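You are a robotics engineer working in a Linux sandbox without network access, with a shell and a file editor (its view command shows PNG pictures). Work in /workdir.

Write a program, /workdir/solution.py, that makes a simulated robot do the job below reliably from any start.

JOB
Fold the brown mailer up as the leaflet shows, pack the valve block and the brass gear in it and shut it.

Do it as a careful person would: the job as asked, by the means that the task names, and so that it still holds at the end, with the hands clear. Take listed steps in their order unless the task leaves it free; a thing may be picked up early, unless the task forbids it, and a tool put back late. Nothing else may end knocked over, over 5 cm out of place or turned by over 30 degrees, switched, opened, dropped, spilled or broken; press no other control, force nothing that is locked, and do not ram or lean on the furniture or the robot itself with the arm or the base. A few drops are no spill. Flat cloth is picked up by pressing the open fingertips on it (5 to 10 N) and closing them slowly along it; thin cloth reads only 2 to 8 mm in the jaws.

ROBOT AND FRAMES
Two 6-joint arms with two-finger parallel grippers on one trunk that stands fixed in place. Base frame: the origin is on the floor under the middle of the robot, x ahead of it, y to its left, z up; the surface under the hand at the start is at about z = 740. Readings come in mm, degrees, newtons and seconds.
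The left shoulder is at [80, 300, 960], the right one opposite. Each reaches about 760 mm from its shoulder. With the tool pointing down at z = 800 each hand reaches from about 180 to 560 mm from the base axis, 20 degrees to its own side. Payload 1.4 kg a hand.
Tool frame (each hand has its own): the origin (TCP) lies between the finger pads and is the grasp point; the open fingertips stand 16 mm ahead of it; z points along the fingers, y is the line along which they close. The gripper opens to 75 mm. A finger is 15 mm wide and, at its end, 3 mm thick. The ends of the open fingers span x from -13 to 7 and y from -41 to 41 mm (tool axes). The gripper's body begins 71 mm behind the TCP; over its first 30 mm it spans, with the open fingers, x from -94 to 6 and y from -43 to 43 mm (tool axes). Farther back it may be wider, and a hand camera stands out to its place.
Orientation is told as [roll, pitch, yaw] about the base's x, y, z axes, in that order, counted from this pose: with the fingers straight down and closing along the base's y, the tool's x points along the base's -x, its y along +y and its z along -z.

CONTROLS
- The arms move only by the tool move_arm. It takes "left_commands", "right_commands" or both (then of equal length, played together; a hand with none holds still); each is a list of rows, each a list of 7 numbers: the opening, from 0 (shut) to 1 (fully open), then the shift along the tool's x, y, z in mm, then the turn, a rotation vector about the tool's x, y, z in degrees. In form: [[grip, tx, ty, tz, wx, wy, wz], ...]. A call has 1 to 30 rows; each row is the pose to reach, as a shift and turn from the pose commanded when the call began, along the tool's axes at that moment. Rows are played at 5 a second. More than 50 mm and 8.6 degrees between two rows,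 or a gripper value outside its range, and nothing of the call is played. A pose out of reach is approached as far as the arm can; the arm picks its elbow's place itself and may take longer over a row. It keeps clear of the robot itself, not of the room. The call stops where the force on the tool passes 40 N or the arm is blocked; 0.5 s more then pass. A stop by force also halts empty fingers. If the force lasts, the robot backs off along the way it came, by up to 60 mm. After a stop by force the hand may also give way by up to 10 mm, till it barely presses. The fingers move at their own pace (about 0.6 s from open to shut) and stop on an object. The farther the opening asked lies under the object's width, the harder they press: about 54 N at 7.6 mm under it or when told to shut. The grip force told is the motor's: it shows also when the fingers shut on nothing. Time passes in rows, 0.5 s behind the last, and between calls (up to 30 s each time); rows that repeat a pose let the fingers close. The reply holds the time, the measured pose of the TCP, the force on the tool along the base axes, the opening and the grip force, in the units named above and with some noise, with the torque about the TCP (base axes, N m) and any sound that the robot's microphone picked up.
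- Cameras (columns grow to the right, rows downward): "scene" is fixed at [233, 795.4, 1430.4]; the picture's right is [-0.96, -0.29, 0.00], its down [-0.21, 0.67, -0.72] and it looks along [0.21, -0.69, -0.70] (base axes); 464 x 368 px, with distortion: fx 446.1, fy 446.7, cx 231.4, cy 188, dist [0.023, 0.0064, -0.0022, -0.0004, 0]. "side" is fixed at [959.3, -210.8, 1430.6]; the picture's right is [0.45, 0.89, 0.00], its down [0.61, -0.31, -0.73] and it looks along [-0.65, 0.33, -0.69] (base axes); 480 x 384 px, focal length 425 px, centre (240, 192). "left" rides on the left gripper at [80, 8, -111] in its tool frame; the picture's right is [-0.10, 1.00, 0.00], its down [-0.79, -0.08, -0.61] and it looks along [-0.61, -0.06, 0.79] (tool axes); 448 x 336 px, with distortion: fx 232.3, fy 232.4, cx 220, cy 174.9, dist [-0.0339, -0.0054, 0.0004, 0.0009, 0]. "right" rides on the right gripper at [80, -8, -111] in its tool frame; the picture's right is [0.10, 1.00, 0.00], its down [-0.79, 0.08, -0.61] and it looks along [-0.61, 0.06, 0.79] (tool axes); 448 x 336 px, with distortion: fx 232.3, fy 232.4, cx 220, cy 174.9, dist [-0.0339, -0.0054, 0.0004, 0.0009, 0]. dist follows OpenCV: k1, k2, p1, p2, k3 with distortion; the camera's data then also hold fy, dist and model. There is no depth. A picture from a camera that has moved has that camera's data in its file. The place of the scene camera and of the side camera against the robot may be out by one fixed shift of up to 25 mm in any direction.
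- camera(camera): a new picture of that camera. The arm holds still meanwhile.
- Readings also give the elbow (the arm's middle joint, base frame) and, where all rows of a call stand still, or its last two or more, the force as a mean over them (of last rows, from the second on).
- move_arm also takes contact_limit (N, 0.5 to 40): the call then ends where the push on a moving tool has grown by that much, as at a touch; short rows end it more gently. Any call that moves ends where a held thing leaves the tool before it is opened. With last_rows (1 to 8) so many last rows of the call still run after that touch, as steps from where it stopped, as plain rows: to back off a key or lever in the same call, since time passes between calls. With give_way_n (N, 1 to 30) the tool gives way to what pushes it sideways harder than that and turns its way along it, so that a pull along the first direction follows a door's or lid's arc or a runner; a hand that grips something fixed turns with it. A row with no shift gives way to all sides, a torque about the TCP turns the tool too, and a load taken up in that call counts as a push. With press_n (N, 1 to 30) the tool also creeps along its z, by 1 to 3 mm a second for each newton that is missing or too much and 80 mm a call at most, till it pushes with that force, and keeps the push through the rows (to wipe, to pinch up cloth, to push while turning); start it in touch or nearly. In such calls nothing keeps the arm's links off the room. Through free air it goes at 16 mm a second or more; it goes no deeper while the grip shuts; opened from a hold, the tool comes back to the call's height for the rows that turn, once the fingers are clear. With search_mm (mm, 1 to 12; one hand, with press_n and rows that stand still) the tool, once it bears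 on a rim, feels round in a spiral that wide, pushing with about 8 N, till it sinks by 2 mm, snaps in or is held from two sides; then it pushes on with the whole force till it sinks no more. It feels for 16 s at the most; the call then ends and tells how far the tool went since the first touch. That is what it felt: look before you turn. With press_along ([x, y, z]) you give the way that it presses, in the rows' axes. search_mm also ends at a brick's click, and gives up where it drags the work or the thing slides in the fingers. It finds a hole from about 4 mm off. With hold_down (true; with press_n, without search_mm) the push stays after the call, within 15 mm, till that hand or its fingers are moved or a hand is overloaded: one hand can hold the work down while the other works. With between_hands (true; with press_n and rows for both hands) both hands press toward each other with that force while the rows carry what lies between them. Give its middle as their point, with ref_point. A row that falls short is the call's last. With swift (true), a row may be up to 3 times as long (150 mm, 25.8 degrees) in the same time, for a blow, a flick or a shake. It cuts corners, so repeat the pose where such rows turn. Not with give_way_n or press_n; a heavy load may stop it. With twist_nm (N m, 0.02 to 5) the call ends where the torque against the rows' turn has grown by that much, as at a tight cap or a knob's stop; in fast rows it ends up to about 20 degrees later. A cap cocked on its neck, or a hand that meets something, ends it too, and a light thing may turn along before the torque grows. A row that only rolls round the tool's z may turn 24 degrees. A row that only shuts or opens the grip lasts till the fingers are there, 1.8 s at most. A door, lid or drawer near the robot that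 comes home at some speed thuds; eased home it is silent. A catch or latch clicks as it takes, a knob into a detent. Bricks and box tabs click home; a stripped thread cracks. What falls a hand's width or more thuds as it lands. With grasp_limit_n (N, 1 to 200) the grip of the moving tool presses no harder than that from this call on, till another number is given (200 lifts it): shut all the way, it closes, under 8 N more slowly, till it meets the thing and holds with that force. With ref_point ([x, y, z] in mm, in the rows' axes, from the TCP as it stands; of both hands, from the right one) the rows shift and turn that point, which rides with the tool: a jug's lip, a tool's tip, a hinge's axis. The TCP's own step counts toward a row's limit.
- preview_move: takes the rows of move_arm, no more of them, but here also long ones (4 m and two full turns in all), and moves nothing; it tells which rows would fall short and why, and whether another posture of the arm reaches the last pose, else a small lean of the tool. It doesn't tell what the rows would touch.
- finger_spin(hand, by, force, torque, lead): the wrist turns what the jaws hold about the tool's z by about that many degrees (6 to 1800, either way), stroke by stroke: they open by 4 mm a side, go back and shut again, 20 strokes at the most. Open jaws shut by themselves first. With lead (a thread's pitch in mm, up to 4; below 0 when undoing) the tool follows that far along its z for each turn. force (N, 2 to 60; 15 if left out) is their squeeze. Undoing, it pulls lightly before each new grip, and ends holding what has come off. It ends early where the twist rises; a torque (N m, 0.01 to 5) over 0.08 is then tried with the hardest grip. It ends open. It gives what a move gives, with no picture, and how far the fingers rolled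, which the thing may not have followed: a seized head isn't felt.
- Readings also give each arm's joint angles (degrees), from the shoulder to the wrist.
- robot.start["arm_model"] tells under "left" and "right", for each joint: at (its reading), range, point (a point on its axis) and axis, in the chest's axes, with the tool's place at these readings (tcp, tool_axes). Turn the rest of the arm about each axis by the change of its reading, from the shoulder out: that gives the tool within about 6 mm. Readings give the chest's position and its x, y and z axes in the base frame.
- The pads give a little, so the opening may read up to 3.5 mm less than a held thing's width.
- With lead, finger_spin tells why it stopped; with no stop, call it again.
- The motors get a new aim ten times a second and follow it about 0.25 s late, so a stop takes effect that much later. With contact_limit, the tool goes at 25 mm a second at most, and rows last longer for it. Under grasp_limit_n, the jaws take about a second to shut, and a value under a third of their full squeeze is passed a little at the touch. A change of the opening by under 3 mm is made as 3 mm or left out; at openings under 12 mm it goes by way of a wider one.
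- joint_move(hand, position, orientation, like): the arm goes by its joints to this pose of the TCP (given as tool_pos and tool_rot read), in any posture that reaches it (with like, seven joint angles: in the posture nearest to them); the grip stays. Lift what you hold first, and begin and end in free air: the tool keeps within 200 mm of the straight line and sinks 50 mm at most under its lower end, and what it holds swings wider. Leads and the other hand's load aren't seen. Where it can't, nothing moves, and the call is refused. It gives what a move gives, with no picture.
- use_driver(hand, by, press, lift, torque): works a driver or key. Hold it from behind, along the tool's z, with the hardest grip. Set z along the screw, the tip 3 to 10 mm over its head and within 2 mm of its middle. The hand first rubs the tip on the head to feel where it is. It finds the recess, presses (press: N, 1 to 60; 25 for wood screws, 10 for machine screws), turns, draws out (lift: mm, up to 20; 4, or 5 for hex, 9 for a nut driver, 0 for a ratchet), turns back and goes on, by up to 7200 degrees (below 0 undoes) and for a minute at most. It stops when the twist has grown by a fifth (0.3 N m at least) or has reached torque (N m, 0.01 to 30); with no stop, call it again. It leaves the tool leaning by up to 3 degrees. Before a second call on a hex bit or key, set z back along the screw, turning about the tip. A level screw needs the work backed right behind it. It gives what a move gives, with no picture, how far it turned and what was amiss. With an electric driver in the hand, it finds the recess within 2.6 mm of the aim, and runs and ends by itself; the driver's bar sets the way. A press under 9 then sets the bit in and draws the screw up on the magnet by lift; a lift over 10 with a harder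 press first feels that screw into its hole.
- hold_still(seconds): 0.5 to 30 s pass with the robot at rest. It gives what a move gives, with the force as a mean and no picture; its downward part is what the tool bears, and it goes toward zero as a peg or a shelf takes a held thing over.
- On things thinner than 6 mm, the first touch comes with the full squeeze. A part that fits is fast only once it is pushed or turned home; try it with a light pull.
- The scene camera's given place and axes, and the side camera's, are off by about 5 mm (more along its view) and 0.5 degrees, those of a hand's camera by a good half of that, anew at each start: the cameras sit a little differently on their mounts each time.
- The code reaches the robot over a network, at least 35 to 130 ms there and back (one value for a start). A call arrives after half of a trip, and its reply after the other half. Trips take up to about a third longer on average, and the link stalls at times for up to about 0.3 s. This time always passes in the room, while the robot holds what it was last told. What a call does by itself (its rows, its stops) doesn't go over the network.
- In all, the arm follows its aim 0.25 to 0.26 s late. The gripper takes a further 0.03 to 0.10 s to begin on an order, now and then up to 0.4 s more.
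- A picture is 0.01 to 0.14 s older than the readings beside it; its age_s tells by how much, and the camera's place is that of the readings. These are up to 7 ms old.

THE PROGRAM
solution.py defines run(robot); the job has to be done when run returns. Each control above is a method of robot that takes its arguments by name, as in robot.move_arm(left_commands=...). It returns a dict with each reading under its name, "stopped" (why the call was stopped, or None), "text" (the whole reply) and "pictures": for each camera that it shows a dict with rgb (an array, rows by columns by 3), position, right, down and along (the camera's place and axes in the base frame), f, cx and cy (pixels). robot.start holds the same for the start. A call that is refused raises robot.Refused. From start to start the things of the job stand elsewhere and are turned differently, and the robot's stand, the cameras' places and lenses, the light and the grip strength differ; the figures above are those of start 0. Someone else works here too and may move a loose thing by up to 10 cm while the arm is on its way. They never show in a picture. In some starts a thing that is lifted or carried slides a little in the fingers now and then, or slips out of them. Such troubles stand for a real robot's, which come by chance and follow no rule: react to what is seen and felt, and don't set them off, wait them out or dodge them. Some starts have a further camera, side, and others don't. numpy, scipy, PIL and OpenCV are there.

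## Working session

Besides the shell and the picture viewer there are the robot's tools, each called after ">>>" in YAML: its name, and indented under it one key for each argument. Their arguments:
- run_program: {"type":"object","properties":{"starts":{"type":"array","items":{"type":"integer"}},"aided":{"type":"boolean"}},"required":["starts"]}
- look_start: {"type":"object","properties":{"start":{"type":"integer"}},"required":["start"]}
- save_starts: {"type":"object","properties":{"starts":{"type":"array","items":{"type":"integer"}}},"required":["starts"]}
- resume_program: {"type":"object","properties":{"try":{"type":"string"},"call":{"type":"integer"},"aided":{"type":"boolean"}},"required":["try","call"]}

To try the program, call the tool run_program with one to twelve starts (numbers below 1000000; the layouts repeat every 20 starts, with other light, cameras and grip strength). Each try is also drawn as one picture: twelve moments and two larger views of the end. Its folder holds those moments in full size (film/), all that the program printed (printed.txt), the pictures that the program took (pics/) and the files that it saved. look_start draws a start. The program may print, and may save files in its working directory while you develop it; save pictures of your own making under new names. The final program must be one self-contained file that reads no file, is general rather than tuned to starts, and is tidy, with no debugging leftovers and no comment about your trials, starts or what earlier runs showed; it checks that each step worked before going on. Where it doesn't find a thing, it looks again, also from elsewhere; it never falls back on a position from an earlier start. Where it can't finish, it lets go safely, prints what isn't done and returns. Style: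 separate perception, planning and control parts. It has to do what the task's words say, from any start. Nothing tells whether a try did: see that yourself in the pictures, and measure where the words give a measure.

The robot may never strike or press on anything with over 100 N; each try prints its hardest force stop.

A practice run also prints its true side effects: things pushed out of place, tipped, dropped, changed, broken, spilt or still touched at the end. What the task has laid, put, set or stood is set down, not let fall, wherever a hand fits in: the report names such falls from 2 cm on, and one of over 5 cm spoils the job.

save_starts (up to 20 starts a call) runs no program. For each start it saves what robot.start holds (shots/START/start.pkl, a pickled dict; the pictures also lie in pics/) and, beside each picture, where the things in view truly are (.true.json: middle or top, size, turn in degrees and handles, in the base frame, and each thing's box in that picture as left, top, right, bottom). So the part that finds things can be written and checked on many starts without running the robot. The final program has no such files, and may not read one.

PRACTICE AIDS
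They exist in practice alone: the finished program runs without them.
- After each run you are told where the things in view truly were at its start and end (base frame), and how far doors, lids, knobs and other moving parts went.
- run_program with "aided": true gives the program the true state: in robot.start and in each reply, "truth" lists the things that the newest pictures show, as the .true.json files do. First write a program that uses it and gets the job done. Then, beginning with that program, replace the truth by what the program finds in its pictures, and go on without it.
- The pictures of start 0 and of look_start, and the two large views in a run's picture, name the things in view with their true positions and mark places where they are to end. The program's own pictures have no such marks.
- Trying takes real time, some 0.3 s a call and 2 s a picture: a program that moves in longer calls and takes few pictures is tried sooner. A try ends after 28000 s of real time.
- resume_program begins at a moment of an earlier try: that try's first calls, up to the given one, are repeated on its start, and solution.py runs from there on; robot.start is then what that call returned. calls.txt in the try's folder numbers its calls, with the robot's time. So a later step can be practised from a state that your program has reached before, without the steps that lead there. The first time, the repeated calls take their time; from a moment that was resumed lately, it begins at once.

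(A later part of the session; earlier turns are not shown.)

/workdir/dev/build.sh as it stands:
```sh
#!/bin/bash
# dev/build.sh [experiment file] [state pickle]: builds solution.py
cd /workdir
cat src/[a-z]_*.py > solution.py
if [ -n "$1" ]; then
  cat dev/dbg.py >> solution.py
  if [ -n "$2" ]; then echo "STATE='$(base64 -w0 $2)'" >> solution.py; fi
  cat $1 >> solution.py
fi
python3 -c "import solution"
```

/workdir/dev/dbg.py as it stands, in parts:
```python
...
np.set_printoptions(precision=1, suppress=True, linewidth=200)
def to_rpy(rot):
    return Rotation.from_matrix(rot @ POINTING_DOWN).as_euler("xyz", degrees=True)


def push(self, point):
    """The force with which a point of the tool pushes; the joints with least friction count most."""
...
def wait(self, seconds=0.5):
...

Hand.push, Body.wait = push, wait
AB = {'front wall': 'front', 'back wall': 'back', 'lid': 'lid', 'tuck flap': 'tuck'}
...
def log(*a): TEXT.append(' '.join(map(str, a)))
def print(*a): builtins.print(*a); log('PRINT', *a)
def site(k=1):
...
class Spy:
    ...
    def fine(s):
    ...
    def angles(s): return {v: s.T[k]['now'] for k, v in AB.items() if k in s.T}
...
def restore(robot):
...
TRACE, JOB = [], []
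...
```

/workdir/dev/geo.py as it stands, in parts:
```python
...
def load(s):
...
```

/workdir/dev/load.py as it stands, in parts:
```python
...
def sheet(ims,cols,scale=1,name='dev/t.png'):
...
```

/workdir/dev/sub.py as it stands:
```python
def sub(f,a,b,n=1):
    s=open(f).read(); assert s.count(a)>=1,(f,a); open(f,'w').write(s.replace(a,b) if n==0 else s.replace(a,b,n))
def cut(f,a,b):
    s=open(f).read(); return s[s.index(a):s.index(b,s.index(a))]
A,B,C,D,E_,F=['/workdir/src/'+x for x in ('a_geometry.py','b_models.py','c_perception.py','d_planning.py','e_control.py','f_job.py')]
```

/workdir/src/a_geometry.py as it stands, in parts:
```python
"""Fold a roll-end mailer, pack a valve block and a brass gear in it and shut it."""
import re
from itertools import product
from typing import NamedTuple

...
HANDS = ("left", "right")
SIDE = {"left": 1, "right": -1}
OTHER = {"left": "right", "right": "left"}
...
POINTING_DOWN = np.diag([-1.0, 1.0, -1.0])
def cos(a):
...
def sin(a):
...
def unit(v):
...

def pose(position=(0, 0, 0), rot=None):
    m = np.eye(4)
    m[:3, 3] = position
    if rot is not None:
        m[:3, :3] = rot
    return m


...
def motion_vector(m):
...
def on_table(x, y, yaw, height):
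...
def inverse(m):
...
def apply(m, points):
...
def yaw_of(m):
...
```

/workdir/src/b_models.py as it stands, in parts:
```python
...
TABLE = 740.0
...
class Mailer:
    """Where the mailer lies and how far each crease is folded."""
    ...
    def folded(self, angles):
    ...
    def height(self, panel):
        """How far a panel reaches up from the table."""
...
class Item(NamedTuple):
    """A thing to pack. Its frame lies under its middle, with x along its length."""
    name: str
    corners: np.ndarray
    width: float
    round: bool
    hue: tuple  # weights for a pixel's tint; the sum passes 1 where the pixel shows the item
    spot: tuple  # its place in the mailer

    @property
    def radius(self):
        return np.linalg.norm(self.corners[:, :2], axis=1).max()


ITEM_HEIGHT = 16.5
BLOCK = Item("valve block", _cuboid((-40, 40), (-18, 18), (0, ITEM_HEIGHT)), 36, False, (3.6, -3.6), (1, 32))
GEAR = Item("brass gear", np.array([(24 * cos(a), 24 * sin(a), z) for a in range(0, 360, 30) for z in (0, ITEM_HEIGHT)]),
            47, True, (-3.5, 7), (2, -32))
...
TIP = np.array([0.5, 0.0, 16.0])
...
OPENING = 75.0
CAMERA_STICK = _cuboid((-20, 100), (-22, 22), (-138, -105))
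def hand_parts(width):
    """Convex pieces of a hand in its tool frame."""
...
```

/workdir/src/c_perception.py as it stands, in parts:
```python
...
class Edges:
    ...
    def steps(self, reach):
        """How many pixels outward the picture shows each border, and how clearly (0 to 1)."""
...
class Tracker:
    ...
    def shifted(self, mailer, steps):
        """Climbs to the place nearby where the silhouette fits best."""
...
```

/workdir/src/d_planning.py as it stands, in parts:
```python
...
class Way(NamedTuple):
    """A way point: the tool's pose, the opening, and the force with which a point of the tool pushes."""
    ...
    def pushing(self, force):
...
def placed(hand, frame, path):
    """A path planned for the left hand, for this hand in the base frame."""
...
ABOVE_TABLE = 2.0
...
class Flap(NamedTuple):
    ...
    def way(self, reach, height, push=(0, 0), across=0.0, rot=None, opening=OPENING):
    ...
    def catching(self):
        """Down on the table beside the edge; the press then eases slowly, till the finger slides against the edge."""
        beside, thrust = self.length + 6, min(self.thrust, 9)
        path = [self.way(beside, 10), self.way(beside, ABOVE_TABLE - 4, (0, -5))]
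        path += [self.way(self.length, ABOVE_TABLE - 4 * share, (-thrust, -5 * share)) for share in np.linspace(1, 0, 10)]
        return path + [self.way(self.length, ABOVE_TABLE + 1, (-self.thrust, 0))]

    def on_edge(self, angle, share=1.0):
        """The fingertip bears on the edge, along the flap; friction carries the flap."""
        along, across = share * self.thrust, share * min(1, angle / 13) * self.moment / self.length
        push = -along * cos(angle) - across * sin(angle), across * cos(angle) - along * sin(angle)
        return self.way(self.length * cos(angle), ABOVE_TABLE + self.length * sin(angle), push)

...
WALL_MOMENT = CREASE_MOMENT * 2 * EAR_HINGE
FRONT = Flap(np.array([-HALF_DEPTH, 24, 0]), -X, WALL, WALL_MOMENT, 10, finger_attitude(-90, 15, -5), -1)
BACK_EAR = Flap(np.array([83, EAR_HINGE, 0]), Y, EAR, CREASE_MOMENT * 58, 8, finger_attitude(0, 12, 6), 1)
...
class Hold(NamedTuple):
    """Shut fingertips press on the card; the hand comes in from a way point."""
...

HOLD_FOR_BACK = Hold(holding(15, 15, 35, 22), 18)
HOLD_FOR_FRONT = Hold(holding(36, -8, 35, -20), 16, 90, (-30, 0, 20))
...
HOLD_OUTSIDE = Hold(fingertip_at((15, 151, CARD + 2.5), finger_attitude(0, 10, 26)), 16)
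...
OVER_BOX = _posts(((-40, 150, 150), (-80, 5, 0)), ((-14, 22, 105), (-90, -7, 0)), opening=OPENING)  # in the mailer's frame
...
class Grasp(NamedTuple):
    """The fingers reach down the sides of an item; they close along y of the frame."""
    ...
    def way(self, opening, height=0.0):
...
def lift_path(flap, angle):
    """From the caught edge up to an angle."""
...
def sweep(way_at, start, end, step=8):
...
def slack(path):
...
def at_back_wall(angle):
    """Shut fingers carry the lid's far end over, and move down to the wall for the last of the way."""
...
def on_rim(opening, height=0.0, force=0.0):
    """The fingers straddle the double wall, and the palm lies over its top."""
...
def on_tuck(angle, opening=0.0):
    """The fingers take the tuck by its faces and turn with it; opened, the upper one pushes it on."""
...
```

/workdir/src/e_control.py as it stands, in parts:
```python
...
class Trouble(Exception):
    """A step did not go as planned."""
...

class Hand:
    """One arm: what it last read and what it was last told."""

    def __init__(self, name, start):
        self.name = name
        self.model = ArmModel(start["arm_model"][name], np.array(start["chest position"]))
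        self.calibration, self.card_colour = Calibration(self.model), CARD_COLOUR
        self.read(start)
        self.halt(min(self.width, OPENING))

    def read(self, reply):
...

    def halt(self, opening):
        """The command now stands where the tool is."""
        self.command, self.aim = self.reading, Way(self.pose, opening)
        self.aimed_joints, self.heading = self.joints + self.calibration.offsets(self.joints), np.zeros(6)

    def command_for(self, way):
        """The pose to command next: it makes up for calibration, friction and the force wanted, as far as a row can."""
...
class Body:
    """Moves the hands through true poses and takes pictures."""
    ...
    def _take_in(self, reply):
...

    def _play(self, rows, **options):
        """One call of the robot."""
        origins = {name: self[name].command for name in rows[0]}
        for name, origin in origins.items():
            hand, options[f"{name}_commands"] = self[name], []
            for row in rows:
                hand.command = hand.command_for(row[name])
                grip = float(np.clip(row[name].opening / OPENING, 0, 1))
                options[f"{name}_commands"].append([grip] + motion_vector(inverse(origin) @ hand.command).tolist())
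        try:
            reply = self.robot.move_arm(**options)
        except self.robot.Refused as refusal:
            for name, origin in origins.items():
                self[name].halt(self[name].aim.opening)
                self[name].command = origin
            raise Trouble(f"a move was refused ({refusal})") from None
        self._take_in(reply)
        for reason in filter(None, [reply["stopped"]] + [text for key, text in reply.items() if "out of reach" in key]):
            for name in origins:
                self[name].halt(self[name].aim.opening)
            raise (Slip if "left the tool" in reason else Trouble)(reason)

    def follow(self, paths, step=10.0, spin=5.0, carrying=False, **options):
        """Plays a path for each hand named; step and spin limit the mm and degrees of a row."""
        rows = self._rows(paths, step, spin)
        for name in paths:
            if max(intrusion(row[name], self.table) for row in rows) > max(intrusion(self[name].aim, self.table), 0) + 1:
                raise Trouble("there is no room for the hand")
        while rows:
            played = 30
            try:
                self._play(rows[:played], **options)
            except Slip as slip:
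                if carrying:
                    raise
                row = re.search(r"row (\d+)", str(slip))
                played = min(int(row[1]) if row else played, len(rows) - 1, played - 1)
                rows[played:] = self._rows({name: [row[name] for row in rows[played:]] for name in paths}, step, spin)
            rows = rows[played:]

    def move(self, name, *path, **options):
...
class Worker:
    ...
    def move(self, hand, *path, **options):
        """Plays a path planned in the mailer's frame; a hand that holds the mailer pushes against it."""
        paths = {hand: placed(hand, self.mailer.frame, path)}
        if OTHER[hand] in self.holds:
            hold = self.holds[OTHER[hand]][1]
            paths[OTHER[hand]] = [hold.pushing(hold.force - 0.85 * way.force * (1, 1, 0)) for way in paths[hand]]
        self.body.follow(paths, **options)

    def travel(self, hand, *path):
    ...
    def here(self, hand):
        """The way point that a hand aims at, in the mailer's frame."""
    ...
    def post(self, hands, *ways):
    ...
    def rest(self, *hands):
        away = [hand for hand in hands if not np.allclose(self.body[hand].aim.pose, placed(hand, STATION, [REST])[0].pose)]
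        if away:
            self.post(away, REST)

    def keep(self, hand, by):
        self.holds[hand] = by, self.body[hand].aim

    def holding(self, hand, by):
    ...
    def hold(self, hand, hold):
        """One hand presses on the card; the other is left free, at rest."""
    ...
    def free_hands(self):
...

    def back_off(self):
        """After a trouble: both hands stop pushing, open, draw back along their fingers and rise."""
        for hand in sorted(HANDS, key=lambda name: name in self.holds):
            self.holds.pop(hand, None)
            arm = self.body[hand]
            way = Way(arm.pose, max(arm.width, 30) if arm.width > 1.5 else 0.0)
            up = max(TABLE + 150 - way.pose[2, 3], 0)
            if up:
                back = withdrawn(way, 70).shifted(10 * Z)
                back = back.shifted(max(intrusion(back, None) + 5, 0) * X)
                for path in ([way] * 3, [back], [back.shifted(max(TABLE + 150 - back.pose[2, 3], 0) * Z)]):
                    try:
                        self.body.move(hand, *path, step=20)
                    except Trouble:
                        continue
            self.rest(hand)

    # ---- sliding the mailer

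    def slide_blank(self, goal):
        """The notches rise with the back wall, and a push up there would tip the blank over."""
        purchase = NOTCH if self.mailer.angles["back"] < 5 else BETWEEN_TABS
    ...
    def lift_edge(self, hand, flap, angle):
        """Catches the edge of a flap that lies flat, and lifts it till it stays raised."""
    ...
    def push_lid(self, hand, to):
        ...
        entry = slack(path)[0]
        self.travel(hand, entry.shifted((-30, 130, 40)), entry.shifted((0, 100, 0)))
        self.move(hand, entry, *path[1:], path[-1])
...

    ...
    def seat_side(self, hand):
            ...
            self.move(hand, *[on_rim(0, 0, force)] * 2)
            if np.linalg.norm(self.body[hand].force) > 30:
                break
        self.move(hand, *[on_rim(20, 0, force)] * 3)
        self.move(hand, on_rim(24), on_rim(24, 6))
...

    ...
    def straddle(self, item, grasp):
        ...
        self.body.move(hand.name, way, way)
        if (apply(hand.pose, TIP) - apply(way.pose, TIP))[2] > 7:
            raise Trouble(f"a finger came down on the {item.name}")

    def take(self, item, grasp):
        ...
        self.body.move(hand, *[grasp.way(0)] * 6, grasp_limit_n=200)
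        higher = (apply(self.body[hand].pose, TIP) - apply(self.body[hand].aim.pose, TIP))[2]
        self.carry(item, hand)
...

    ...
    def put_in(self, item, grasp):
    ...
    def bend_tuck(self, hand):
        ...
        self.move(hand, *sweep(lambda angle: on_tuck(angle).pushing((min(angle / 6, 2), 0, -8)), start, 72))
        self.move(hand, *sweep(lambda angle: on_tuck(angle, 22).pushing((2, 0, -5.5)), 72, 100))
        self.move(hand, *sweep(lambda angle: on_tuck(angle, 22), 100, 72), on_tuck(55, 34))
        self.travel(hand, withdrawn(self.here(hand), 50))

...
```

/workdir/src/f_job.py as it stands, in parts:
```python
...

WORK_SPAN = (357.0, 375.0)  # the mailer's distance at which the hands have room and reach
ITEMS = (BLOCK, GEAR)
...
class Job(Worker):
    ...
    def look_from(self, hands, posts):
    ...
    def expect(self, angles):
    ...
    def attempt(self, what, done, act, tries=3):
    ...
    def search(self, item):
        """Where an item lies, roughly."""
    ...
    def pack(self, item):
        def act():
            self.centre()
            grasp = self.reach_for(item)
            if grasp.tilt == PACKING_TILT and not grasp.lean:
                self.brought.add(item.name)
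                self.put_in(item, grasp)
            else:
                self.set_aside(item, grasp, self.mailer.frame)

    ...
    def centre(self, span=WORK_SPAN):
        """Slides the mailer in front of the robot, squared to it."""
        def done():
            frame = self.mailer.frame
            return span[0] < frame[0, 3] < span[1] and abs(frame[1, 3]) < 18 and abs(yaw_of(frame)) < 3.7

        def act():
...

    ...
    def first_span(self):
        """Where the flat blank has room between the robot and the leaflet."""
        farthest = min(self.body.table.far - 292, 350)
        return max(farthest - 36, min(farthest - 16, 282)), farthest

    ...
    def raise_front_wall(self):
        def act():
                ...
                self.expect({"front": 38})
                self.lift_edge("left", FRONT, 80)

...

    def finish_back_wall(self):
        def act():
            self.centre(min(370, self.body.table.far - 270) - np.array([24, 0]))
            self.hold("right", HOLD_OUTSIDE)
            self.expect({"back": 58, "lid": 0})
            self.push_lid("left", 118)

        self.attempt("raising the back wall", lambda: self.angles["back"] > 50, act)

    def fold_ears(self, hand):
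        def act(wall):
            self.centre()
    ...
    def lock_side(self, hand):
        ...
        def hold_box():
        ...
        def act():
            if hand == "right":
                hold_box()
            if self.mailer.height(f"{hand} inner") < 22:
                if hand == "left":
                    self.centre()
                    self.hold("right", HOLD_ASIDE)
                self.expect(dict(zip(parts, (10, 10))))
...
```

```bash
cd /workdir && cat > dev/v2.py <<'E'
exec(open('/workdir/dev/chk.py').read())
def need(w,yaw=0):
    w=placed('left',on_table(0,0,yaw,TABLE),[w])[0]; P=apply(w.pose,np.vstack(hand_parts(0)+[CAMERA_STICK])); d=P[:,0]-0.4*(P[:,2]-TABLE); return round(d.max()),(P[d.argmax()]-[0,0,740]).round().tolist()
for a in (11,22,40,55,85): print(a,need(at_back_wall(a),-3.7),need(at_back_wall(a))[0],end='; ')
e=at_back_wall(11); print('\nentry',need(e.shifted((0,100,0)),-3.7))
E
python3 dev/v2.py; python3 -c "
exec(open('/workdir/dev/load.py').read())
sheet([cv2.imread(f'shots/{k}/pics/000_scene.png')[...,::-1] for k in (3,16)],2,0.8)"
```

```text
11 (305, [312.0, 162.0, 19.0]) 293; 22 (278, [300.0, 163.0, 54.0]) 267; 40 (232, [272.0, 162.0, 100.0]) 221; 55 (188, [239.0, 161.0, 129.0]) 177; 85 (97, [168.0, 151.0, 177.0]) 87; 
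entry (311, [319.0, 262.0, 19.0])
```

View /workdir/dev/t.png

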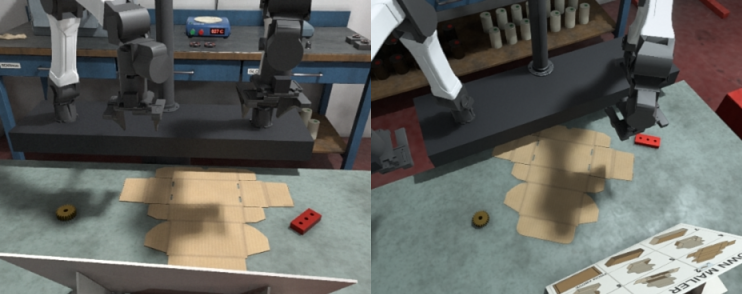

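```bash
cd /workdir && python3 - <<'E'
exec(open('dev/sub.py').read())
rpy='''def to_rpy(rot):
    return Rotation.from_matrix(rot @ POINTING_DOWN).as_euler("xyz", degrees=True)


'''
sub('dev/dbg.py',rpy,''); sub(A,'def pose(position',rpy+'def pose(position')
sub(E_,'''        self.command, self.aim = self.reading, Way(self.pose, opening)
''','''        self.command, self.aim, self.adrift = self.reading, Way(self.pose, opening), False
''')
sub(E_,cut(E_,'    def _play(','    def follow('),'''    def _play(self, rows, **options):
        """One call of the robot."""
        commands = {name: [self[name].command] for name in rows[0]}
        for name, told in commands.items():
            hand, options[f"{name}_commands"] = self[name], []
            for row in rows:
                hand.command = hand.command_for(row[name])
                told.append(hand.command)
                grip = float(np.clip(row[name].opening / OPENING, 0, 1))
                options[f"{name}_commands"].append([grip] + motion_vector(inverse(told[0]) @ hand.command).tolist())
        try:
            reply = self.robot.move_arm(**options)
        except self.robot.Refused as refusal:
            self._ended_at(commands, 0)
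            raise Trouble(f"a move was refused ({refusal})") from None
        self._take_in(reply)
        if reply["stopped"]:
            for name in commands:
                self[name].halt(self[name].aim.opening)
            raise (Slip if "left the tool" in reply["stopped"] else Trouble)(reply["stopped"])
        for key, text in reply.items():
            if "out of reach" in key:
                self._ended_at(commands, row_named(text, len(rows)))
                raise Trouble(f"{key}: {text}")

    def _ended_at(self, commands, row):
        """The robot keeps the command of that row, or one near it."""
        for name, told in commands.items():
            self[name].halt(self[name].aim.opening)
            self[name].command, self[name].adrift = told[row], row > 0

    def anchor(self, name):
        """In free air: makes the robot's command the one that is reckoned with here."""
        hand = self[name]
        try:
            self._take_in(self.robot.joint_move(hand=name, position=hand.command[:3, 3].tolist(),
                                                orientation=to_rpy(hand.command[:3, :3]).tolist()))
        except self.robot.Refused:
            hand.command = hand.command @ inverse(hand.aim.pose) @ hand.pose
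        hand.adrift = False

''')
sub(E_,'''                row = re.search(r"row (\\d+)", str(slip))
                played = min(int(row[1]) if row else played, len(rows) - 1, played - 1)
''','''                played = row_named(str(slip), min(len(rows), played) - 1)
''')
sub(E_,'''class Hand:
''','''def row_named(text, last):
    """The row of a call that a reply's text speaks of."""
    row = re.search(r"rows? (\\d+)", text)
    return min(int(row[1]), last) if row else last


class Hand:
''')
sub(E_,'''            self.post(away, REST)
''','''            self.post(away, REST)
        for hand in hands:
            if self.body[hand].adrift:
                self.body.anchor(hand)
''')
sub(E_,cut(E_,'    def back_off(','    # ---- sliding'),'''    def insist(self, hand, way):
        """Pushes harder for as long as the fingers stay short of a way point."""
        for gain in (1.4, 1.8, 2.3):
            if self.body[hand].lag @ unit(self.body[hand].aim.force) > 1:
                self.move(hand, *[way.pushing(gain * way.force)] * 2)

    def edge_away(self, hand, *shifts):
        """Makes the first of these shifts that the arm can make."""
        for shift in shifts:
            try:
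                return self.body.move(hand, *[self.body[hand].aim.shifted(shift)] * 2, step=20)
            except Trouble:
                continue

    def back_off(self):
        """After a trouble: both hands stop pushing, then each opens, draws back along its fingers and rises."""
        with suppress(Trouble):
            self.body.follow({hand: slack([self.body[hand].aim] * 3) for hand in HANDS})
        for hand in sorted(HANDS, key=lambda name: name in self.holds):
            self.holds.pop(hand, None)
            arm, aside = self.body[hand], SIDE[hand] * Y
            if arm.pose[2, 3] < TABLE + 195 or abs(arm.pose[1, 3]) < 150:
                arm.aim = Way(arm.aim.pose, min(max(arm.width + 12, 30), OPENING) if arm.width > 1.5 else 0.0)
                back = 10 * Z - 70 * arm.pose[:3, 2]
                self.edge_away(hand, 0 * Z)
                self.edge_away(hand, back, back * (0, 1, 1), 20 * X + 50 * aside + 50 * Z, 50 * aside)
                rise = max(TABLE + 150 - arm.pose[2, 3], 0) * Z
                self.edge_away(hand, rise, rise + 60 * aside)
            self.rest(hand)

''')
sub(A,'import re\n','import re\nfrom contextlib import suppress\n')
sub(E_,'''    def halt(self, opening):''','''    @property
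    def lag(self):
        """From where the pushing point of the tool is to where it should be."""
        return apply(self.aim.pose, self.aim.point) - apply(self.pose, self.aim.point)

    def halt(self, opening):''')
sub(E_,'if (apply(hand.pose, TIP) - apply(way.pose, TIP))[2] > 7:','if hand.lag[2] < -7:')
sub(E_,'higher = (apply(self.body[hand].pose, TIP) - apply(self.body[hand].aim.pose, TIP))[2]','higher = -self.body[hand].lag[2]')
sub(E_,'''        self.move(hand, *sweep(lambda angle: on_tuck(angle, 22).pushing((2, 0, -5.5)), 72, 100))
''','''        over = sweep(lambda angle: on_tuck(angle, 22).pushing((2, 0, -5.5)), 72, 100)
        self.move(hand, *over)
        self.insist(hand, over[-1])
''')
sub(E_,'''force) > 30:
                break
        self.move(hand, *[on_rim(20, 0, force)] * 3)''','''force) > 30:
                break
        self.move(hand, *[on_rim(20, 0, force - 2)] * 3)''')
sub(D,'''        return self.way(self.length * cos(angle), ABOVE_TABLE + self.length * sin(angle), push)''',
'''        opening = np.interp(angle, (25, 70), (OPENING, 38))
        return self.way(self.length * cos(angle), ABOVE_TABLE + self.length * sin(angle), push, opening=opening)''')
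sub(D,'Hold(holding(15, 15, 35, 22), 18)','Hold(holding(15, 15, 35, 13), 18)')
sub(E_,'entry.shifted((0, 100, 0)))','entry.shifted((-6, 100, 0)))')
sub(F,'self.lift_edge("left", FRONT, 80)','self.lift_edge("left", FRONT, 72)')
sub(F,'''        """Slides the mailer in front of the robot, squared to it."""
        def done():
            frame = self.mailer.frame
            return span[0] < frame[0, 3] < span[1] and abs(frame[1, 3]) < 18 and abs(yaw_of(frame)) < 3.7
''','''        """Slides the mailer in front of the robot, squared to it; a hold is not given up for a trifle."""
        def done():
            frame, leeway = self.mailer.frame, 1.5 if self.holds else 1.0
            off = np.abs([frame[0, 3] - np.mean(span), frame[1, 3], yaw_of(frame)])
            return (off < leeway * np.array([np.ptp(span) / 2, 15, 2.5])).all()
''')
sub(F,'''far - 292, 350)
        return max(farthest - 36, min(farthest - 16, 282)), farthest''','''far - 303, 350)
        return max(farthest - 30, min(farthest - 16, 268)), farthest''')
sub(F,cut(F,'    def finish_back_wall','    def fold_ears'),'''    def finish_back_wall(self):
        """An ear that is bent far in meets the side wall soon after the back wall has passed upright."""
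        def act():
            self.centre(min(370, self.body.table.far - 280) - np.array([22, 0]))
            self.hold("right", HOLD_OUTSIDE)
            self.expect({"back": 55, "lid": 0})
            self.push_lid("left", 118 if self.angles["left back ear"] < 37 else 98)

        self.attempt("raising the back wall", lambda: self.angles["back"] > 44, act)

''')
sub(F,'''            if hand == "right":
                hold_box()
            if self.mailer.height(f"{hand} inner") < 22:
                if hand == "left":
                    self.centre()
''','''            self.centre()
            if hand == "right":
                hold_box()
            if self.mailer.height(f"{hand} inner") < 22:
                if hand == "left":
''')
E
cat > dev/xP.py <<'E'
OUT = []
def main(robot):
    spy = Spy(robot); real = Job(Body(spy)); real.rest(*HANDS); home = {h: real.body[h].command for h in HANDS}
    calls = {}
    class Dry(Body):
        def _play(s, rows, **o):
            where = site(2)
            for row in rows:
                for h in row: s[h].command = s[h].command_for(row[h])
                if 'rest' not in where: calls.setdefault((job.step, where.split('>')[-1].split(':')[0], next(iter(row))[0]), []).append({h: s[h].command for h in row})
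    class J(Job):
        def see(s): s.rest(*[h for h in HANDS if h not in s.holds]); s.mailer = s.mailer.folded(s.expected); s.expected = {}
        def centre(s, span=None): pass
        def insist(s, *a): pass
    job = J(Dry(spy)); job.step = 0; job.rest(*HANDS); job.mailer = Mailer(on_table(366, 0, 0, TABLE))
    for k, (name, step) in list(enumerate(job.steps()))[2:]:
        job.free_hands(); job.step = k; job.mailer.frame = on_table({2: 310, 3: 380, 4: 330}.get(k, 366), 0, 0, TABLE)
        if k in (10, 11):
            h, item = ('right', GEAR) if k == 10 else ('left', BLOCK); job.take = lambda *a: 0; g = Grasp(h, on_table(430, SIDE[h] * 395, 0, TABLE), 35, 0)
            job.body[h].aim = g.way(0, 22); [setattr(job.body[h], 'command', job.body[h].command_for(g.way(0, 22))) for _ in range(20)]; job.body[h].width = item.width
            job.put_in(item, g); job.rest(h); job.travel(h, *OVER_BOX); job.rest(h)
        else: step()
    def limit(cmd, shift, n=30):
        kw = {f'{h}_commands': [[0.5] + motion_vector(inverse(home[h]) @ pose(np.multiply(shift, (k, k * SIDE[h], k))) @ c).tolist() for k in range(n)] for h, c in cmd.items()}
        r = robot.preview_move(**kw); t = r['text']
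        if len(OUT) < 3: OUT.append(t[:600])
        m = re.search(r'row (\d+): ([^;]*)', t)
        return ((int(m[1]) - 1) * abs(sum(shift)), m[2][-14:] if 'joint' not in m[2] else m[2][:7]) if m else (99, '')
    for key, cmds in calls.items():
        h = 'left' if key[2] == 'l' else 'right'; ms = [job.body[h].model]
        near = lambda c, p: min(np.linalg.norm(apply(m, p)[:2]) for m in c.values())
        pick = {int(np.argmin([near(c, p) for c in cmds])) for p in ((84, 0, -120), (-43, 0, -250))} | set(np.linspace(0, len(cmds) - 1, min(8, len(cmds) // 6 + 2)).astype(int)[1:])
        res = [min((*limit(cmds[i], s), int(100 * i / len(cmds))) for i in pick) for s in ((-2, 0, 0), (2, 0, 0), (0, -2, 0))]
        log(*key, *[f'{n}:{r[0]} {r[1]}@{r[2]}' for n, r in zip(('-x', '+x', 'in'), res) if r[0] < 99])
    open('out.txt', 'w').write('\n'.join(OUT))
    H = real.body['left']; spy.move_arm(left_commands=[[0, 12, 8, -5, 2, 0, 1]]); real.body.wait(); log('off', H.lag)
    real.body.anchor('left'); real.look_from(['left'], LOOKOUTS[:1]); log('anchored', H.lag); real.look_from(['right'], LOOKOUTS[:1]); log('other', real.body['right'].lag)
E
dev/build.sh dev/xP.py
```

```text
(no output)
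```

>>> run_program:
  starts: [12]
  aided: true

```text
start 12: the program ran to its end; ended at 2 s after 1 calls; force stops 0; side effects: none; picture: runs/086_start12/film.png
truly, at the start (base frame, mm): brown mailer middle [424.0, 66.0, 741.0], turned -86.0 degrees; valve block middle [588.0, 263.0, 748.0], turned 150.0 degrees; brown mailer inside top [428.0, 67.0, 743.0], turned -86.0 degrees; brass gear middle [579.0, -185.0, 748.0], turned -55.0 degrees; brown mailer left inner wall middle [411.0, 265.0, 741.0], turned to 0.0 degrees (shut 90.0, open 0.0); brown mailer left wall top middle [414.0, 231.0, 741.0], turned to 0.0 degrees (shut 90.0, open 0.0); brown mailer right inner wall middle [438.0, -132.0, 741.0], turned to 0.0 degrees (shut 90.0, open 0.0); brown mailer left front ear middle [330.0, 180.0, 741.0], turned to -0.0 degrees (shut 90.0, open 0.0); brown mailer left outer wall middle [416.0, 196.0, 741.0], turned to -0.0 degrees (shut 90.0, open 0.0)
truly, at the end (base frame, mm): brown mailer middle [424.0, 66.0, 741.0], turned -86.0 degrees; valve block middle [588.0, 263.0, 748.0], turned 150.0 degrees; brown mailer inside top [428.0, 67.0, 743.0], turned -86.0 degrees; brass gear middle [579.0, -185.0, 748.0], turned -55.0 degrees; brown mailer left inner wall middle [411.0, 265.0, 741.0], turned to 0.0 degrees (shut 90.0, open 0.0); brown mailer left front ear middle [330.0, 180.0, 741.0], turned to -0.0 degrees (shut 90.0, open 0.0); brown mailer left wall top middle [414.0, 231.0, 741.0], turned to 0.0 degrees (shut 90.0, open 0.0); brown mailer left outer wall middle [416.0, 196.0, 741.0], turned to -0.0 degrees (shut 90.0, open 0.0); brown mailer right inner wall middle [438.0, -132.0, 741.0], turned to 0.0 degrees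 (shut 90.0, open 0.0); brown mailer left back ear middle [503.0, 192.0, 741.0], turned to 0.0 degrees (shut 90.0, open 0.0); brown mailer front wall middle [337.0, 61.0, 741.0], turned to 0.0 degrees (shut 90.0, open 0.0); brown mailer right wall top middle [435.0, -98.0, 741.0], turned to 0.0 degrees (shut 90.0, open 0.0); brown mailer right front ear middle [346.0, -59.0, 741.0], turned to -0.0 degrees (shut 90.0, open 0.0); brown mailer right outer wall middle [433.0, -63.0, 741.0], turned to -0.0 degrees (shut 90.0, open 0.0); brown mailer left lid wing middle [592.0, 188.0, 741.0], turned to 0.0 degrees (shut 90.0, open 0.0); brown mailer back wall middle [512.0, 72.0, 741.0], turned to -0.0 degrees (shut 90.0, open 0.0)
truly, parts that move: brown mailer left inner wall turns from 90 (shut) to 0 (open) degrees: 0 at the start, 0 to 0 on the way, 0 at the end; brown mailer left wall top turns from 90 (shut) to 0 (open) degrees: 0 at the start, 0 to 0 on the way, 0 at the end; brown mailer right inner wall turns from 90 (shut) to 0 (open) degrees: 0 at the start, 0 to 0 on the way, 0 at the end; brown mailer left front ear turns from 90 (shut) to 0 (open) degrees: -0 at the start, -0 to -0 on the way, -0 at the end; brown mailer left outer wall turns from 90 (shut) to 0 (open) degrees: -0 at the start, -0 to -0 on the way, -0 at the end; brown mailer left back ear turns from 90 (shut) to 0 (open) degrees: 0 at the start, 0 to 0 on the way, 0 at the end; brown mailer front wall turns from 90 (shut) to 0 (open) degrees: 0 at the start, 0 to 0 on the way, 0 at the end; brown mailer right wall top turns from 90 (shut) to 0 (open) degrees: 0 at the start, 0 to 0 on the way, 0 at the end
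try: main(robot)
         ~~~~^^^^^^^
  File "solution.py", line 2221, in main
    else: step()
          ~~~~^^
  File "solution.py", line 1904, in start_back_wall
    self.attempt("raising the back wall", lambda: self.angles["back"] > 35, act, 8)
    ~~~~~~~~~~~~^^^^^^^^^^^^^^^^^^^^^^^^^^^^^^^^^^^^^^^^^^^^^^^^^^^^^^^^^^^^^^^^^^^
  File "solution.py", line 1754, in attempt
    act()
    ~~~^^
  File "solution.py", line 1892, in act
    self.centre(self.first_span())
                ~~~~~~~~~~~~~~~^^
  File "solution.py", line 1886, in first_span
    farthest = min(self.body.table.far - 303, 350)
                   ^^^^^^^^^^^^^^^^^^^
AttributeError: 'NoneType' object has no attribute 'far'
```

```bash
cd /workdir && R=$(ls -d runs/*_start12 | tail -1); head -c 300 $R/out.txt; echo; grep -v '^  ' $R/log.txt | awk 'NF>3' | cut -c1-130
```

```text
AttributeError: 'NoneType' object has no attribute 'far'head: cannot open 'runs/086_start12/out.txt' for reading: No such file or directory
```

```bash
cd /workdir && sed -i "s/job = J(Dry(spy)); job.step = 0;/job = J(Dry(spy)); job.step = 0; job.body.table = types.SimpleNamespace(far=900, near=200)\n    for H in job.body.hands.values(): H.width = 8\n   /; s/^    job.rest(\*HANDS); job.mailer/    job.rest(*HANDS); job.mailer/" dev/xP.py && dev/build.sh dev/xP.py && cat > dev/v3.py <<'E'
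import pickle,sys
sys.path.insert(0,'/workdir')
import solution as s
st=pickle.load(open('/workdir/shots/17/start.pkl','rb'))
class R:
    start=st; Refused=RuntimeError; n=0
    def __getattr__(q,n):
        def f(**k): R.n+=1; return {**st,'stopped':None,'text':'ok'}
        return f
import os; os.chdir('/tmp'); s.main(R()); print(R.n)
E
python3 dev/v3.py 2>&1 | tail -4
```

```text
895
```

>>> run_program:
  starts: [12]
  aided: true

```text
start 12: the program ran to its end; ended at 91 s after 892 calls; force stops 0; side effects: none; picture: runs/087_start12/film.png
truly, at the start (base frame, mm): brown mailer middle [424.0, 66.0, 741.0], turned -86.0 degrees; valve block middle [588.0, 263.0, 748.0], turned 150.0 degrees; brown mailer inside top [428.0, 67.0, 743.0], turned -86.0 degrees; brass gear middle [579.0, -185.0, 748.0], turned -55.0 degrees; brown mailer left inner wall middle [411.0, 265.0, 741.0], turned to 0.0 degrees (shut 90.0, open 0.0); brown mailer left wall top middle [414.0, 231.0, 741.0], turned to 0.0 degrees (shut 90.0, open 0.0); brown mailer right inner wall middle [438.0, -132.0, 741.0], turned to 0.0 degrees (shut 90.0, open 0.0); brown mailer left front ear middle [330.0, 180.0, 741.0], turned to -0.0 degrees (shut 90.0, open 0.0); brown mailer left outer wall middle [416.0, 196.0, 741.0], turned to -0.0 degrees (shut 90.0, open 0.0)
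truly, at the end (base frame, mm): brown mailer middle [424.0, 66.0, 741.0], turned -86.0 degrees; valve block middle [588.0, 263.0, 748.0], turned 150.0 degrees; brown mailer inside top [428.0, 67.0, 743.0], turned -86.0 degrees; brass gear middle [579.0, -185.0, 748.0], turned -55.0 degrees; brown mailer left inner wall middle [411.0, 265.0, 741.0], turned to 0.0 degrees (shut 90.0, open 0.0); brown mailer left front ear middle [330.0, 180.0, 741.0], turned to -0.0 degrees (shut 90.0, open 0.0); brown mailer left wall top middle [414.0, 231.0, 741.0], turned to 0.0 degrees (shut 90.0, open 0.0); brown mailer left outer wall middle [416.0, 196.0, 741.0], turned to -0.0 degrees (shut 90.0, open 0.0); brown mailer right inner wall middle [438.0, -132.0, 741.0], turned to 0.0 degrees (shut 90.0, open 0.0); brown mailer left back ear middle [503.0, 192.0, 741.0], turned to 0.0 degrees (shut 90.0, open 0.0); brown mailer right wall top middle [435.0, -98.0, 741.0], turned to 0.0 degrees (shut 90.0, open 0.0); brown mailer front wall middle [337.0, 61.0, 741.0], turned to 0.0 degrees (shut 90.0, open 0.0); brown mailer right front ear middle [346.0, -59.0, 741.0], turned to -0.0 degrees (shut 90.0, open 0.0); brown mailer right outer wall middle [433.0, -63.0, 741.0], turned to -0.0 degrees (shut 90.0, open 0.0); brown mailer left lid wing middle [592.0, 188.0, 741.0], turned to 0.0 degrees (shut 90.0, open 0.0); brown mailer back wall middle [512.0, 72.0, 741.0], turned to -0.0 degrees (shut 90.0, open 0.0)
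truly, parts that move: brown mailer left inner wall turns from 90 (shut) to 0 (open) degrees: 0 at the start, 0 to 0 on the way, 0 at the end; brown mailer left wall top turns from 90 (shut) to 0 (open) degrees: 0 at the start, 0 to 0 on the way, 0 at the end; brown mailer right inner wall turns from 90 (shut) to 0 (open) degrees: 0 at the start, 0 to 0 on the way, 0 at the end; brown mailer left front ear turns from 90 (shut) to 0 (open) degrees: -0 at the start, -0 to -0 on the way, -0 at the end; brown mailer left outer wall turns from 90 (shut) to 0 (open) degrees: -0 at the start, -0 to -0 on the way, -0 at the end; brown mailer left back ear turns from 90 (shut) to 0 (open) degrees: 0 at the start, 0 to 0 on the way, 0 at the end; brown mailer front wall turns from 90 (shut) to 0 (open) degrees: 0 at the start, 0 to 0 on the way, 0 at the end; brown mailer right wall top turns from 90 (shut) to 0 (open) degrees: 0 at the start, 0 to 0 on the way, 0 at the end
```

```bash
cd /workdir && R=$(ls -d runs/*_start12 | tail -1); head -c 300 $R/out.txt; echo; grep -v '^  ' $R/log.txt | awk 'NF>3' | cut -c1-130
```

```text
every row is in reach
every row is in reach
every row is in reach
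2 lift_by_ear_root l -x:58 e robot's body@75
3 let_go r +x:52 joint 4@87
4 hold r -x:52 e robot's body@94
4 push_lid l -x:52 e robot's body@13
4 let_go r -x:56 e robot's body@0
5 hold r -x:54 e robot's body@94
5 fold_ear l -x:46 e robot's body@62
6 hold l -x:54 e robot's body@94
6 fold_ear r -x:48 e robot's body@63
7 hold l -x:54 e robot's body@94
7 nudge_front_wall r -x:48 e robot's body@48
8 hold r -x:54 e robot's body@94
8 lift_edge l -x:54 e robot's body@0
8 let_go r -x:48 e robot's body@47
8 turn_back_wall r -x:32 e robot's body@94
8 roll_side l -x:28 e robot's body@56
8 seat_side l -x:32 e robot's body@84
8 act l -x:32 e robot's body@0
9 hold_side l -x:46 e robot's body@44
9 lift_edge r -x:46 e robot's body@0
9 raise_side r -x:46 e robot's body@0
9 roll_side r -x:46 e robot's body@54
9 seat_side r -x:46 e robot's body@14
9 act r -x:46 e robot's body@0
10 put_in r -x:42 e robot's body@37
10 set_down r -x:42 e robot's body@29
11 put_in l -x:40 e robot's body@37
11 set_down l -x:42 e robot's body@29
off [  3.9 -14.1   0.5]
anchored [ 0.1  3.1 -0.7]
other [ 1.5 -2.4 -0.3]
```

```bash
cd /workdir; for s in 18 7; do grep 'hold:1344 r at=36\|lift_edge:1400 l at=-125' runs/085_start$s/trace.txt | head -4 | cut -d' ' -f2- | sed 's/ ff=[-0-9,]*//g; s/ w=[0-9]*//g' | cut -c1-150; done; grep '=== 3' runs/085_start18/log.txt runs/085_start13/log.txt; python3 dev/d21.py 2>&1 | tail -12 | cut -c1-150
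```

```text
hold:1344 r at=36,8,5 err=-3.6,-2.9,-5.7 P=-1,4,-24 F=26 >> 
lift_edge:1400 l at=-125,24,20 err=-3.3,3.3,0.0 P=0,-1,-2 F=1 | r at=36,8,5 err=-3.6,-2.8,-5.7 P=-2,5,-25 F=26 >> 
hold:1344 r at=36,8,5 err=-3.9,-2.4,-5.2 P=0,5,-26 F=27 >> 
lift_edge:1400 l at=-125,24,20 err=-2.7,4.2,-0.7 P=0,-0,-2 F=2 | r at=36,8,5 err=-4.3,-2.4,-5.4 P=-1,5,-25 F=26 >> 
hold:1344 r at=36,8,5 err=-3.1,-2.8,-4.9 P=-2,5,-24 F=26 >> 
lift_edge:1400 l at=-125,24,20 err=-3.6,4.6,1.5 P=-0,1,-1 F=1 | r at=36,8,5 err=-3.5,-2.8,-5.0 P=-3,5,-24 F=26 >> 
runs/085_start18/log.txt:=== 3 front wall call 117 t=228
runs/085_start13/log.txt:=== 3 front wall call 136 t=256
front ['x0>341 K>-40(33,3)', 'x0>338 K>-43(29,3)', 'x0>340 K>-45(26,3)']
push ['x0>331 K>15(49,18)', 'x0>328 K>11(51,18)', 'x0>332 K>6(52,18)']
aside ['x0>329 K>17(-98,94)', 'x0>321 K>26(-93,94)', 'x0>313 K>33(-87,94)']
bear ['x0>282 K>181(233,23)', 'x0>295 K>160(249,23)', 'x0>307 K>137(262,23)']
fear ['x0>316 K>13(149,80)', 'x0>335 K>0(150,81)', 'x0>354 K>-13(149,81)']
nudge ['x0>330 K>-65(262,286)', 'x0>344 K>-65(262,286)', 'x0>356 K>-64(263,286)']
side ['x0>342 K>94(319,20)', 'x0>348 K>61(307,29)', 'x0>359 K>34(312,29)']
holdbw ['x0>304 K>112(130,122)', 'x0>311 K>100(115,122)', 'x0>321 K>95(60,122)']
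pinchfront ['x0>280 K>-44(67,99)', 'x0>282 K>-50(30,35)', 'x0>288 K>-52(27,35)']
wing ['x0>159 K>79(270,110)', 'x0>171 K>57(195,163)', 'x0>182 K>40(205,163)']
tuck ['x0>309 K>23(57,227)', 'x0>309 K>17(67,227)', 'x0>308 K>14(32,166)']
shut ['x0>276 K>-19(55,218)', 'x0>283 K>-23(26,153)', 'x0>288 K>-26(29,153)']
```

```bash
cd /workdir && sed -i 's/^WORK_SPAN = (357.0, 375.0)/WORK_SPAN = (369.0, 391.0)/' src/f_job.py && sed -i 's/^Hand.push, Body.wait = push, wait/Hand.push, Body.wait, Hand.adrift = push, wait, False/' dev/dbg.py && cat > dev/x40.py <<'E'
def main(robot):
    job = restore(robot); JOB[:] = [job]; job.step = 3
    job.centre((406, 434)); job.hold('right', HOLD_FOR_FRONT); f = FRONT
    job.travel('left', f.way(f.length + 6, 80), f.way(f.length + 6, 20))
    for w in f.catching() + lift_path(f, 12):
        job.move('left', w, step=4); H = job.body['left']; I = inverse(job.body.robot.fine())
        log('R', apply(w.pose, w.point)[[0, 2]], w.force[[0, 2]], 'tip', apply(I @ H.pose, w.point), 'P', H.push(w.point), f'x={job.body.robot.fine()[0,3]:.1f}', job.body.robot.angles()['front'])
    job.back_off()
E
dev/build.sh dev/x40.py runs/085_start18/s3.pkl
```

```text
(no output)
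```

>>> resume_program:
  try: "085_start18"
  call: 117
  aided: true

```text
start 18: the program ran to its end; ended at 298 s after 45 calls; force stops 0; side effects: none; picture: runs/088_start18/film.png
truly, at the start (base frame, mm): brown mailer middle [430.0, 82.0, 741.0], turned -82.0 degrees; valve block middle [481.0, 479.0, 748.0], turned -95.0 degrees; brown mailer inside top [434.0, 83.0, 743.0], turned -82.0 degrees; brass gear middle [488.0, -265.0, 748.0], turned -96.0 degrees; brown mailer left wall top middle [408.0, 246.0, 741.0], turned to 0.0 degrees (shut 90.0, open 0.0); brown mailer left inner wall middle [403.0, 280.0, 741.0], turned to 0.0 degrees (shut 90.0, open 0.0); brown mailer left outer wall middle [413.0, 211.0, 741.0], turned to -0.0 degrees (shut 90.0, open 0.0); brown mailer left front ear middle [328.0, 189.0, 741.0], turned to -0.0 degrees (shut 90.0, open 0.0); brown mailer left back ear middle [500.0, 213.0, 741.0], turned to 0.0 degrees (shut 90.0, open 0.0); brown mailer right front ear middle [360.0, -48.0, 741.0], turned to -0.0 degrees (shut 90.0, open 0.0); brown mailer front wall middle [343.0, 70.0, 741.0], turned to 0.0 degrees (shut 90.0, open 0.0); brown mailer back wall middle [517.0, 94.0, 741.0], turned to -0.0 degrees (shut 90.0, open 0.0); brown mailer right outer wall middle [448.0, -47.0, 741.0], turned to -0.0 degrees (shut 90.0, open 0.0); brown mailer left lid wing middle [588.0, 215.0, 741.0], turned to 0.0 degrees (shut 90.0, open 0.0); brown mailer right wall top middle [452.0, -81.0, 741.0], turned to 0.0 degrees (shut 90.0, open 0.0); brown mailer right inner wall middle [457.0, -115.0, 741.0], turned to 0.0 degrees (shut 90.0, open 0.0)
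truly, at the end (base frame, mm): brown mailer middle [409.0, 4.0, 742.0], turned -90.0 degrees; valve block middle [481.0, 479.0, 748.0], turned -95.0 degrees; brown mailer inside top [413.0, 4.0, 743.0], turned -90.0 degrees; brass gear middle [427.0, -394.0, 748.0], turned -110.0 degrees; brown mailer left inner wall middle [409.0, 203.0, 743.0], turned to 0.8 degrees (shut 90.0, open 0.0); brown mailer right inner wall middle [410.0, -195.0, 743.0], turned to 0.9 degrees (shut 90.0, open 0.0); brown mailer left wall top middle [409.0, 169.0, 742.0], turned to 0.8 degrees (shut 90.0, open 0.0); brown mailer right wall top middle [410.0, -161.0, 742.0], turned to 0.9 degrees (shut 90.0, open 0.0); brown mailer left front ear middle [322.0, 124.0, 742.0], turned to 0.0 degrees (shut 90.0, open 0.0); brown mailer right front ear middle [323.0, -116.0, 742.0], turned to 0.0 degrees (shut 90.0, open 0.0); brown mailer left outer wall middle [409.0, 134.0, 742.0], turned to 0.3 degrees (shut 90.0, open 0.0); brown mailer right outer wall middle [410.0, -126.0, 742.0], turned to 0.4 degrees (shut 90.0, open 0.0); brown mailer left back ear middle [484.0, 121.0, 768.0], turned to 26.4 degrees (shut 90.0, open 0.0); brown mailer right back ear middle [491.0, -116.0, 759.0], turned to 0.0 degrees (shut 90.0, open 0.0); brown mailer left lid wing middle [564.0, 114.0, 808.0], turned to 0.0 degrees (shut 90.0, open 0.0); brown mailer right lid wing middle [564.0, -106.0, 808.0], turned to 0.0 degrees (shut 90.0, open 0.0)
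truly, parts that move: brown mailer left wall top turns from 90 (shut) to 0 (open) degrees: 0 at the start, 0 to 0.8 on the way, 0.8 at the end; brown mailer left inner wall turns from 90 (shut) to 0 (open) degrees: 0 at the start, 0 to 0.8 on the way, 0.8 at the end; brown mailer left outer wall turns from 90 (shut) to 0 (open) degrees: -0 at the start, -0 to 0.4 on the way, 0.3 at the end; brown mailer left front ear turns from 90 (shut) to 0 (open) degrees: -0 at the start, -0 to -0 on the way, 0 at the end; brown mailer left back ear turns from 90 (shut) to 0 (open) degrees: 0 at the start, 0 to 56.8 on the way, 26.4 at the end; brown mailer right front ear turns from 90 (shut) to 0 (open) degrees: -0 at the start, -0 to -0 on the way, 0 at the end; brown mailer front wall turns from 90 (shut) to 0 (open) degrees: 0 at the start, 0 to 9.2 on the way, 0.2 at the end; brown mailer back wall turns from 90 (shut) to 0 (open) degrees: -0 at the start, -0 to 91.6 on the way, 34.3 at the end
```

```bash
cd /workdir && R=$(ls -d runs/* | tail -1); echo $R; grep '^R' $R/log.txt | tr -s ' '
```

```text
runs/088_start18
R [-125.2 10. ] [0. 0.] tip [-125.8 24.8 9.3] P [-0. 0.5 -1.1] x=417.4 0.0
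R [-125.2 -2. ] [-0. -5.] tip [-128.5 27.2 -0.8] P [ 1.6 -3.7 -20.6] x=417.4 0.0
R [-119.2 -2. ] [ 9. -5.] tip [-117.1 27.9 0.2] P [ 10.8 -3.9 -11.1] x=417.4 0.0
R [-119.2 -1.6] [ 9. -4.4] tip [-114.8 27.5 0.5] P [ 8.8 -3. -7.7] x=417.4 0.0
R [-119.2 -1.1] [ 9. -3.9] tip [-114.7 27.4 0.8] P [ 7.8 -1.6 -6.2] x=417.4 -0.0
R [-119.2 -0.7] [ 9. -3.3] tip [-114.3 27.6 0.8] P [10.5 -2.1 -4.9] x=417.4 0.0
R [-119.2 -0.2] [ 9. -2.8] tip [-114.1 27.5 1.2] P [10.6 -3.3 -1.6] x=417.4 0.0
R [-119.2 0.2] [ 9. -2.2] tip [-114.1 27.5 1.4] P [ 4.9 1.3 -1.1] x=417.4 0.0
R [-119.2 0.7] [ 9. -1.7] tip [-114.2 27.5 1.5] P [ 4.9 2. -1.4] x=417.4 0.0
R [-119.2 1.1] [ 9. -1.1] tip [-114.1 27.4 1.8] P [ 7.8 -0.1 0. ] x=417.4 0.0
R [-119.2 1.6] [ 9. -0.6] tip [-113.9 27.3 2.7] P [5.5 2.2 3.6] x=417.4 0.9
R [-119.2 2. ] [9. 0.] tip [-113.8 27.2 2.8] P [ 8.6 -1.2 3. ] x=417.4 1.0
R [-119.2 3. ] [10. 0.] tip [-113.4 27.1 5.3] P [9.2 0.6 2.7] x=417.4 3.1
R [-118.9 8.6] [10.2 1.7] tip [-112.9 27.4 12. ] P [6.5 1.7 3.2] x=417.4 9.2
R [-117.8 15. ] [10.9 3.3] tip [-73.2 9.6 26. ] P [0.5 0.9 2.3] x=413.2 0.2
```

```bash
cd /workdir && python3 - <<'E'
exec(open('dev/sub.py').read())
sub(D,'WALL, WALL_MOMENT, 10,','WALL, WALL_MOMENT, 15,')
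sub(D,'''        return path + [self.way(self.length, ABOVE_TABLE + 1, (-self.thrust, 0))]''','''        return path + [self.way(self.length, ABOVE_TABLE, (-self.thrust, 0))] * 2''')
sub(E_,'''            paths[OTHER[hand]] = [hold.pushing(hold.force - 0.85 * way.force * (1, 1, 0)) for way in paths[hand]]
''','''            pushes = [way.force * (1, 1, 0) for way in paths[hand]]
            paths[OTHER[hand]] = [hold.pushing(hold.force - min(0.85 * np.linalg.norm(push), 8) * unit(push)) for push in pushes]
''')
E
printf 'FIRST, LAST = 3, 3\n' > dev/x41.py; dev/build.sh dev/x41.py runs/085_start18/s3.pkl
```

```text
(no output)
```

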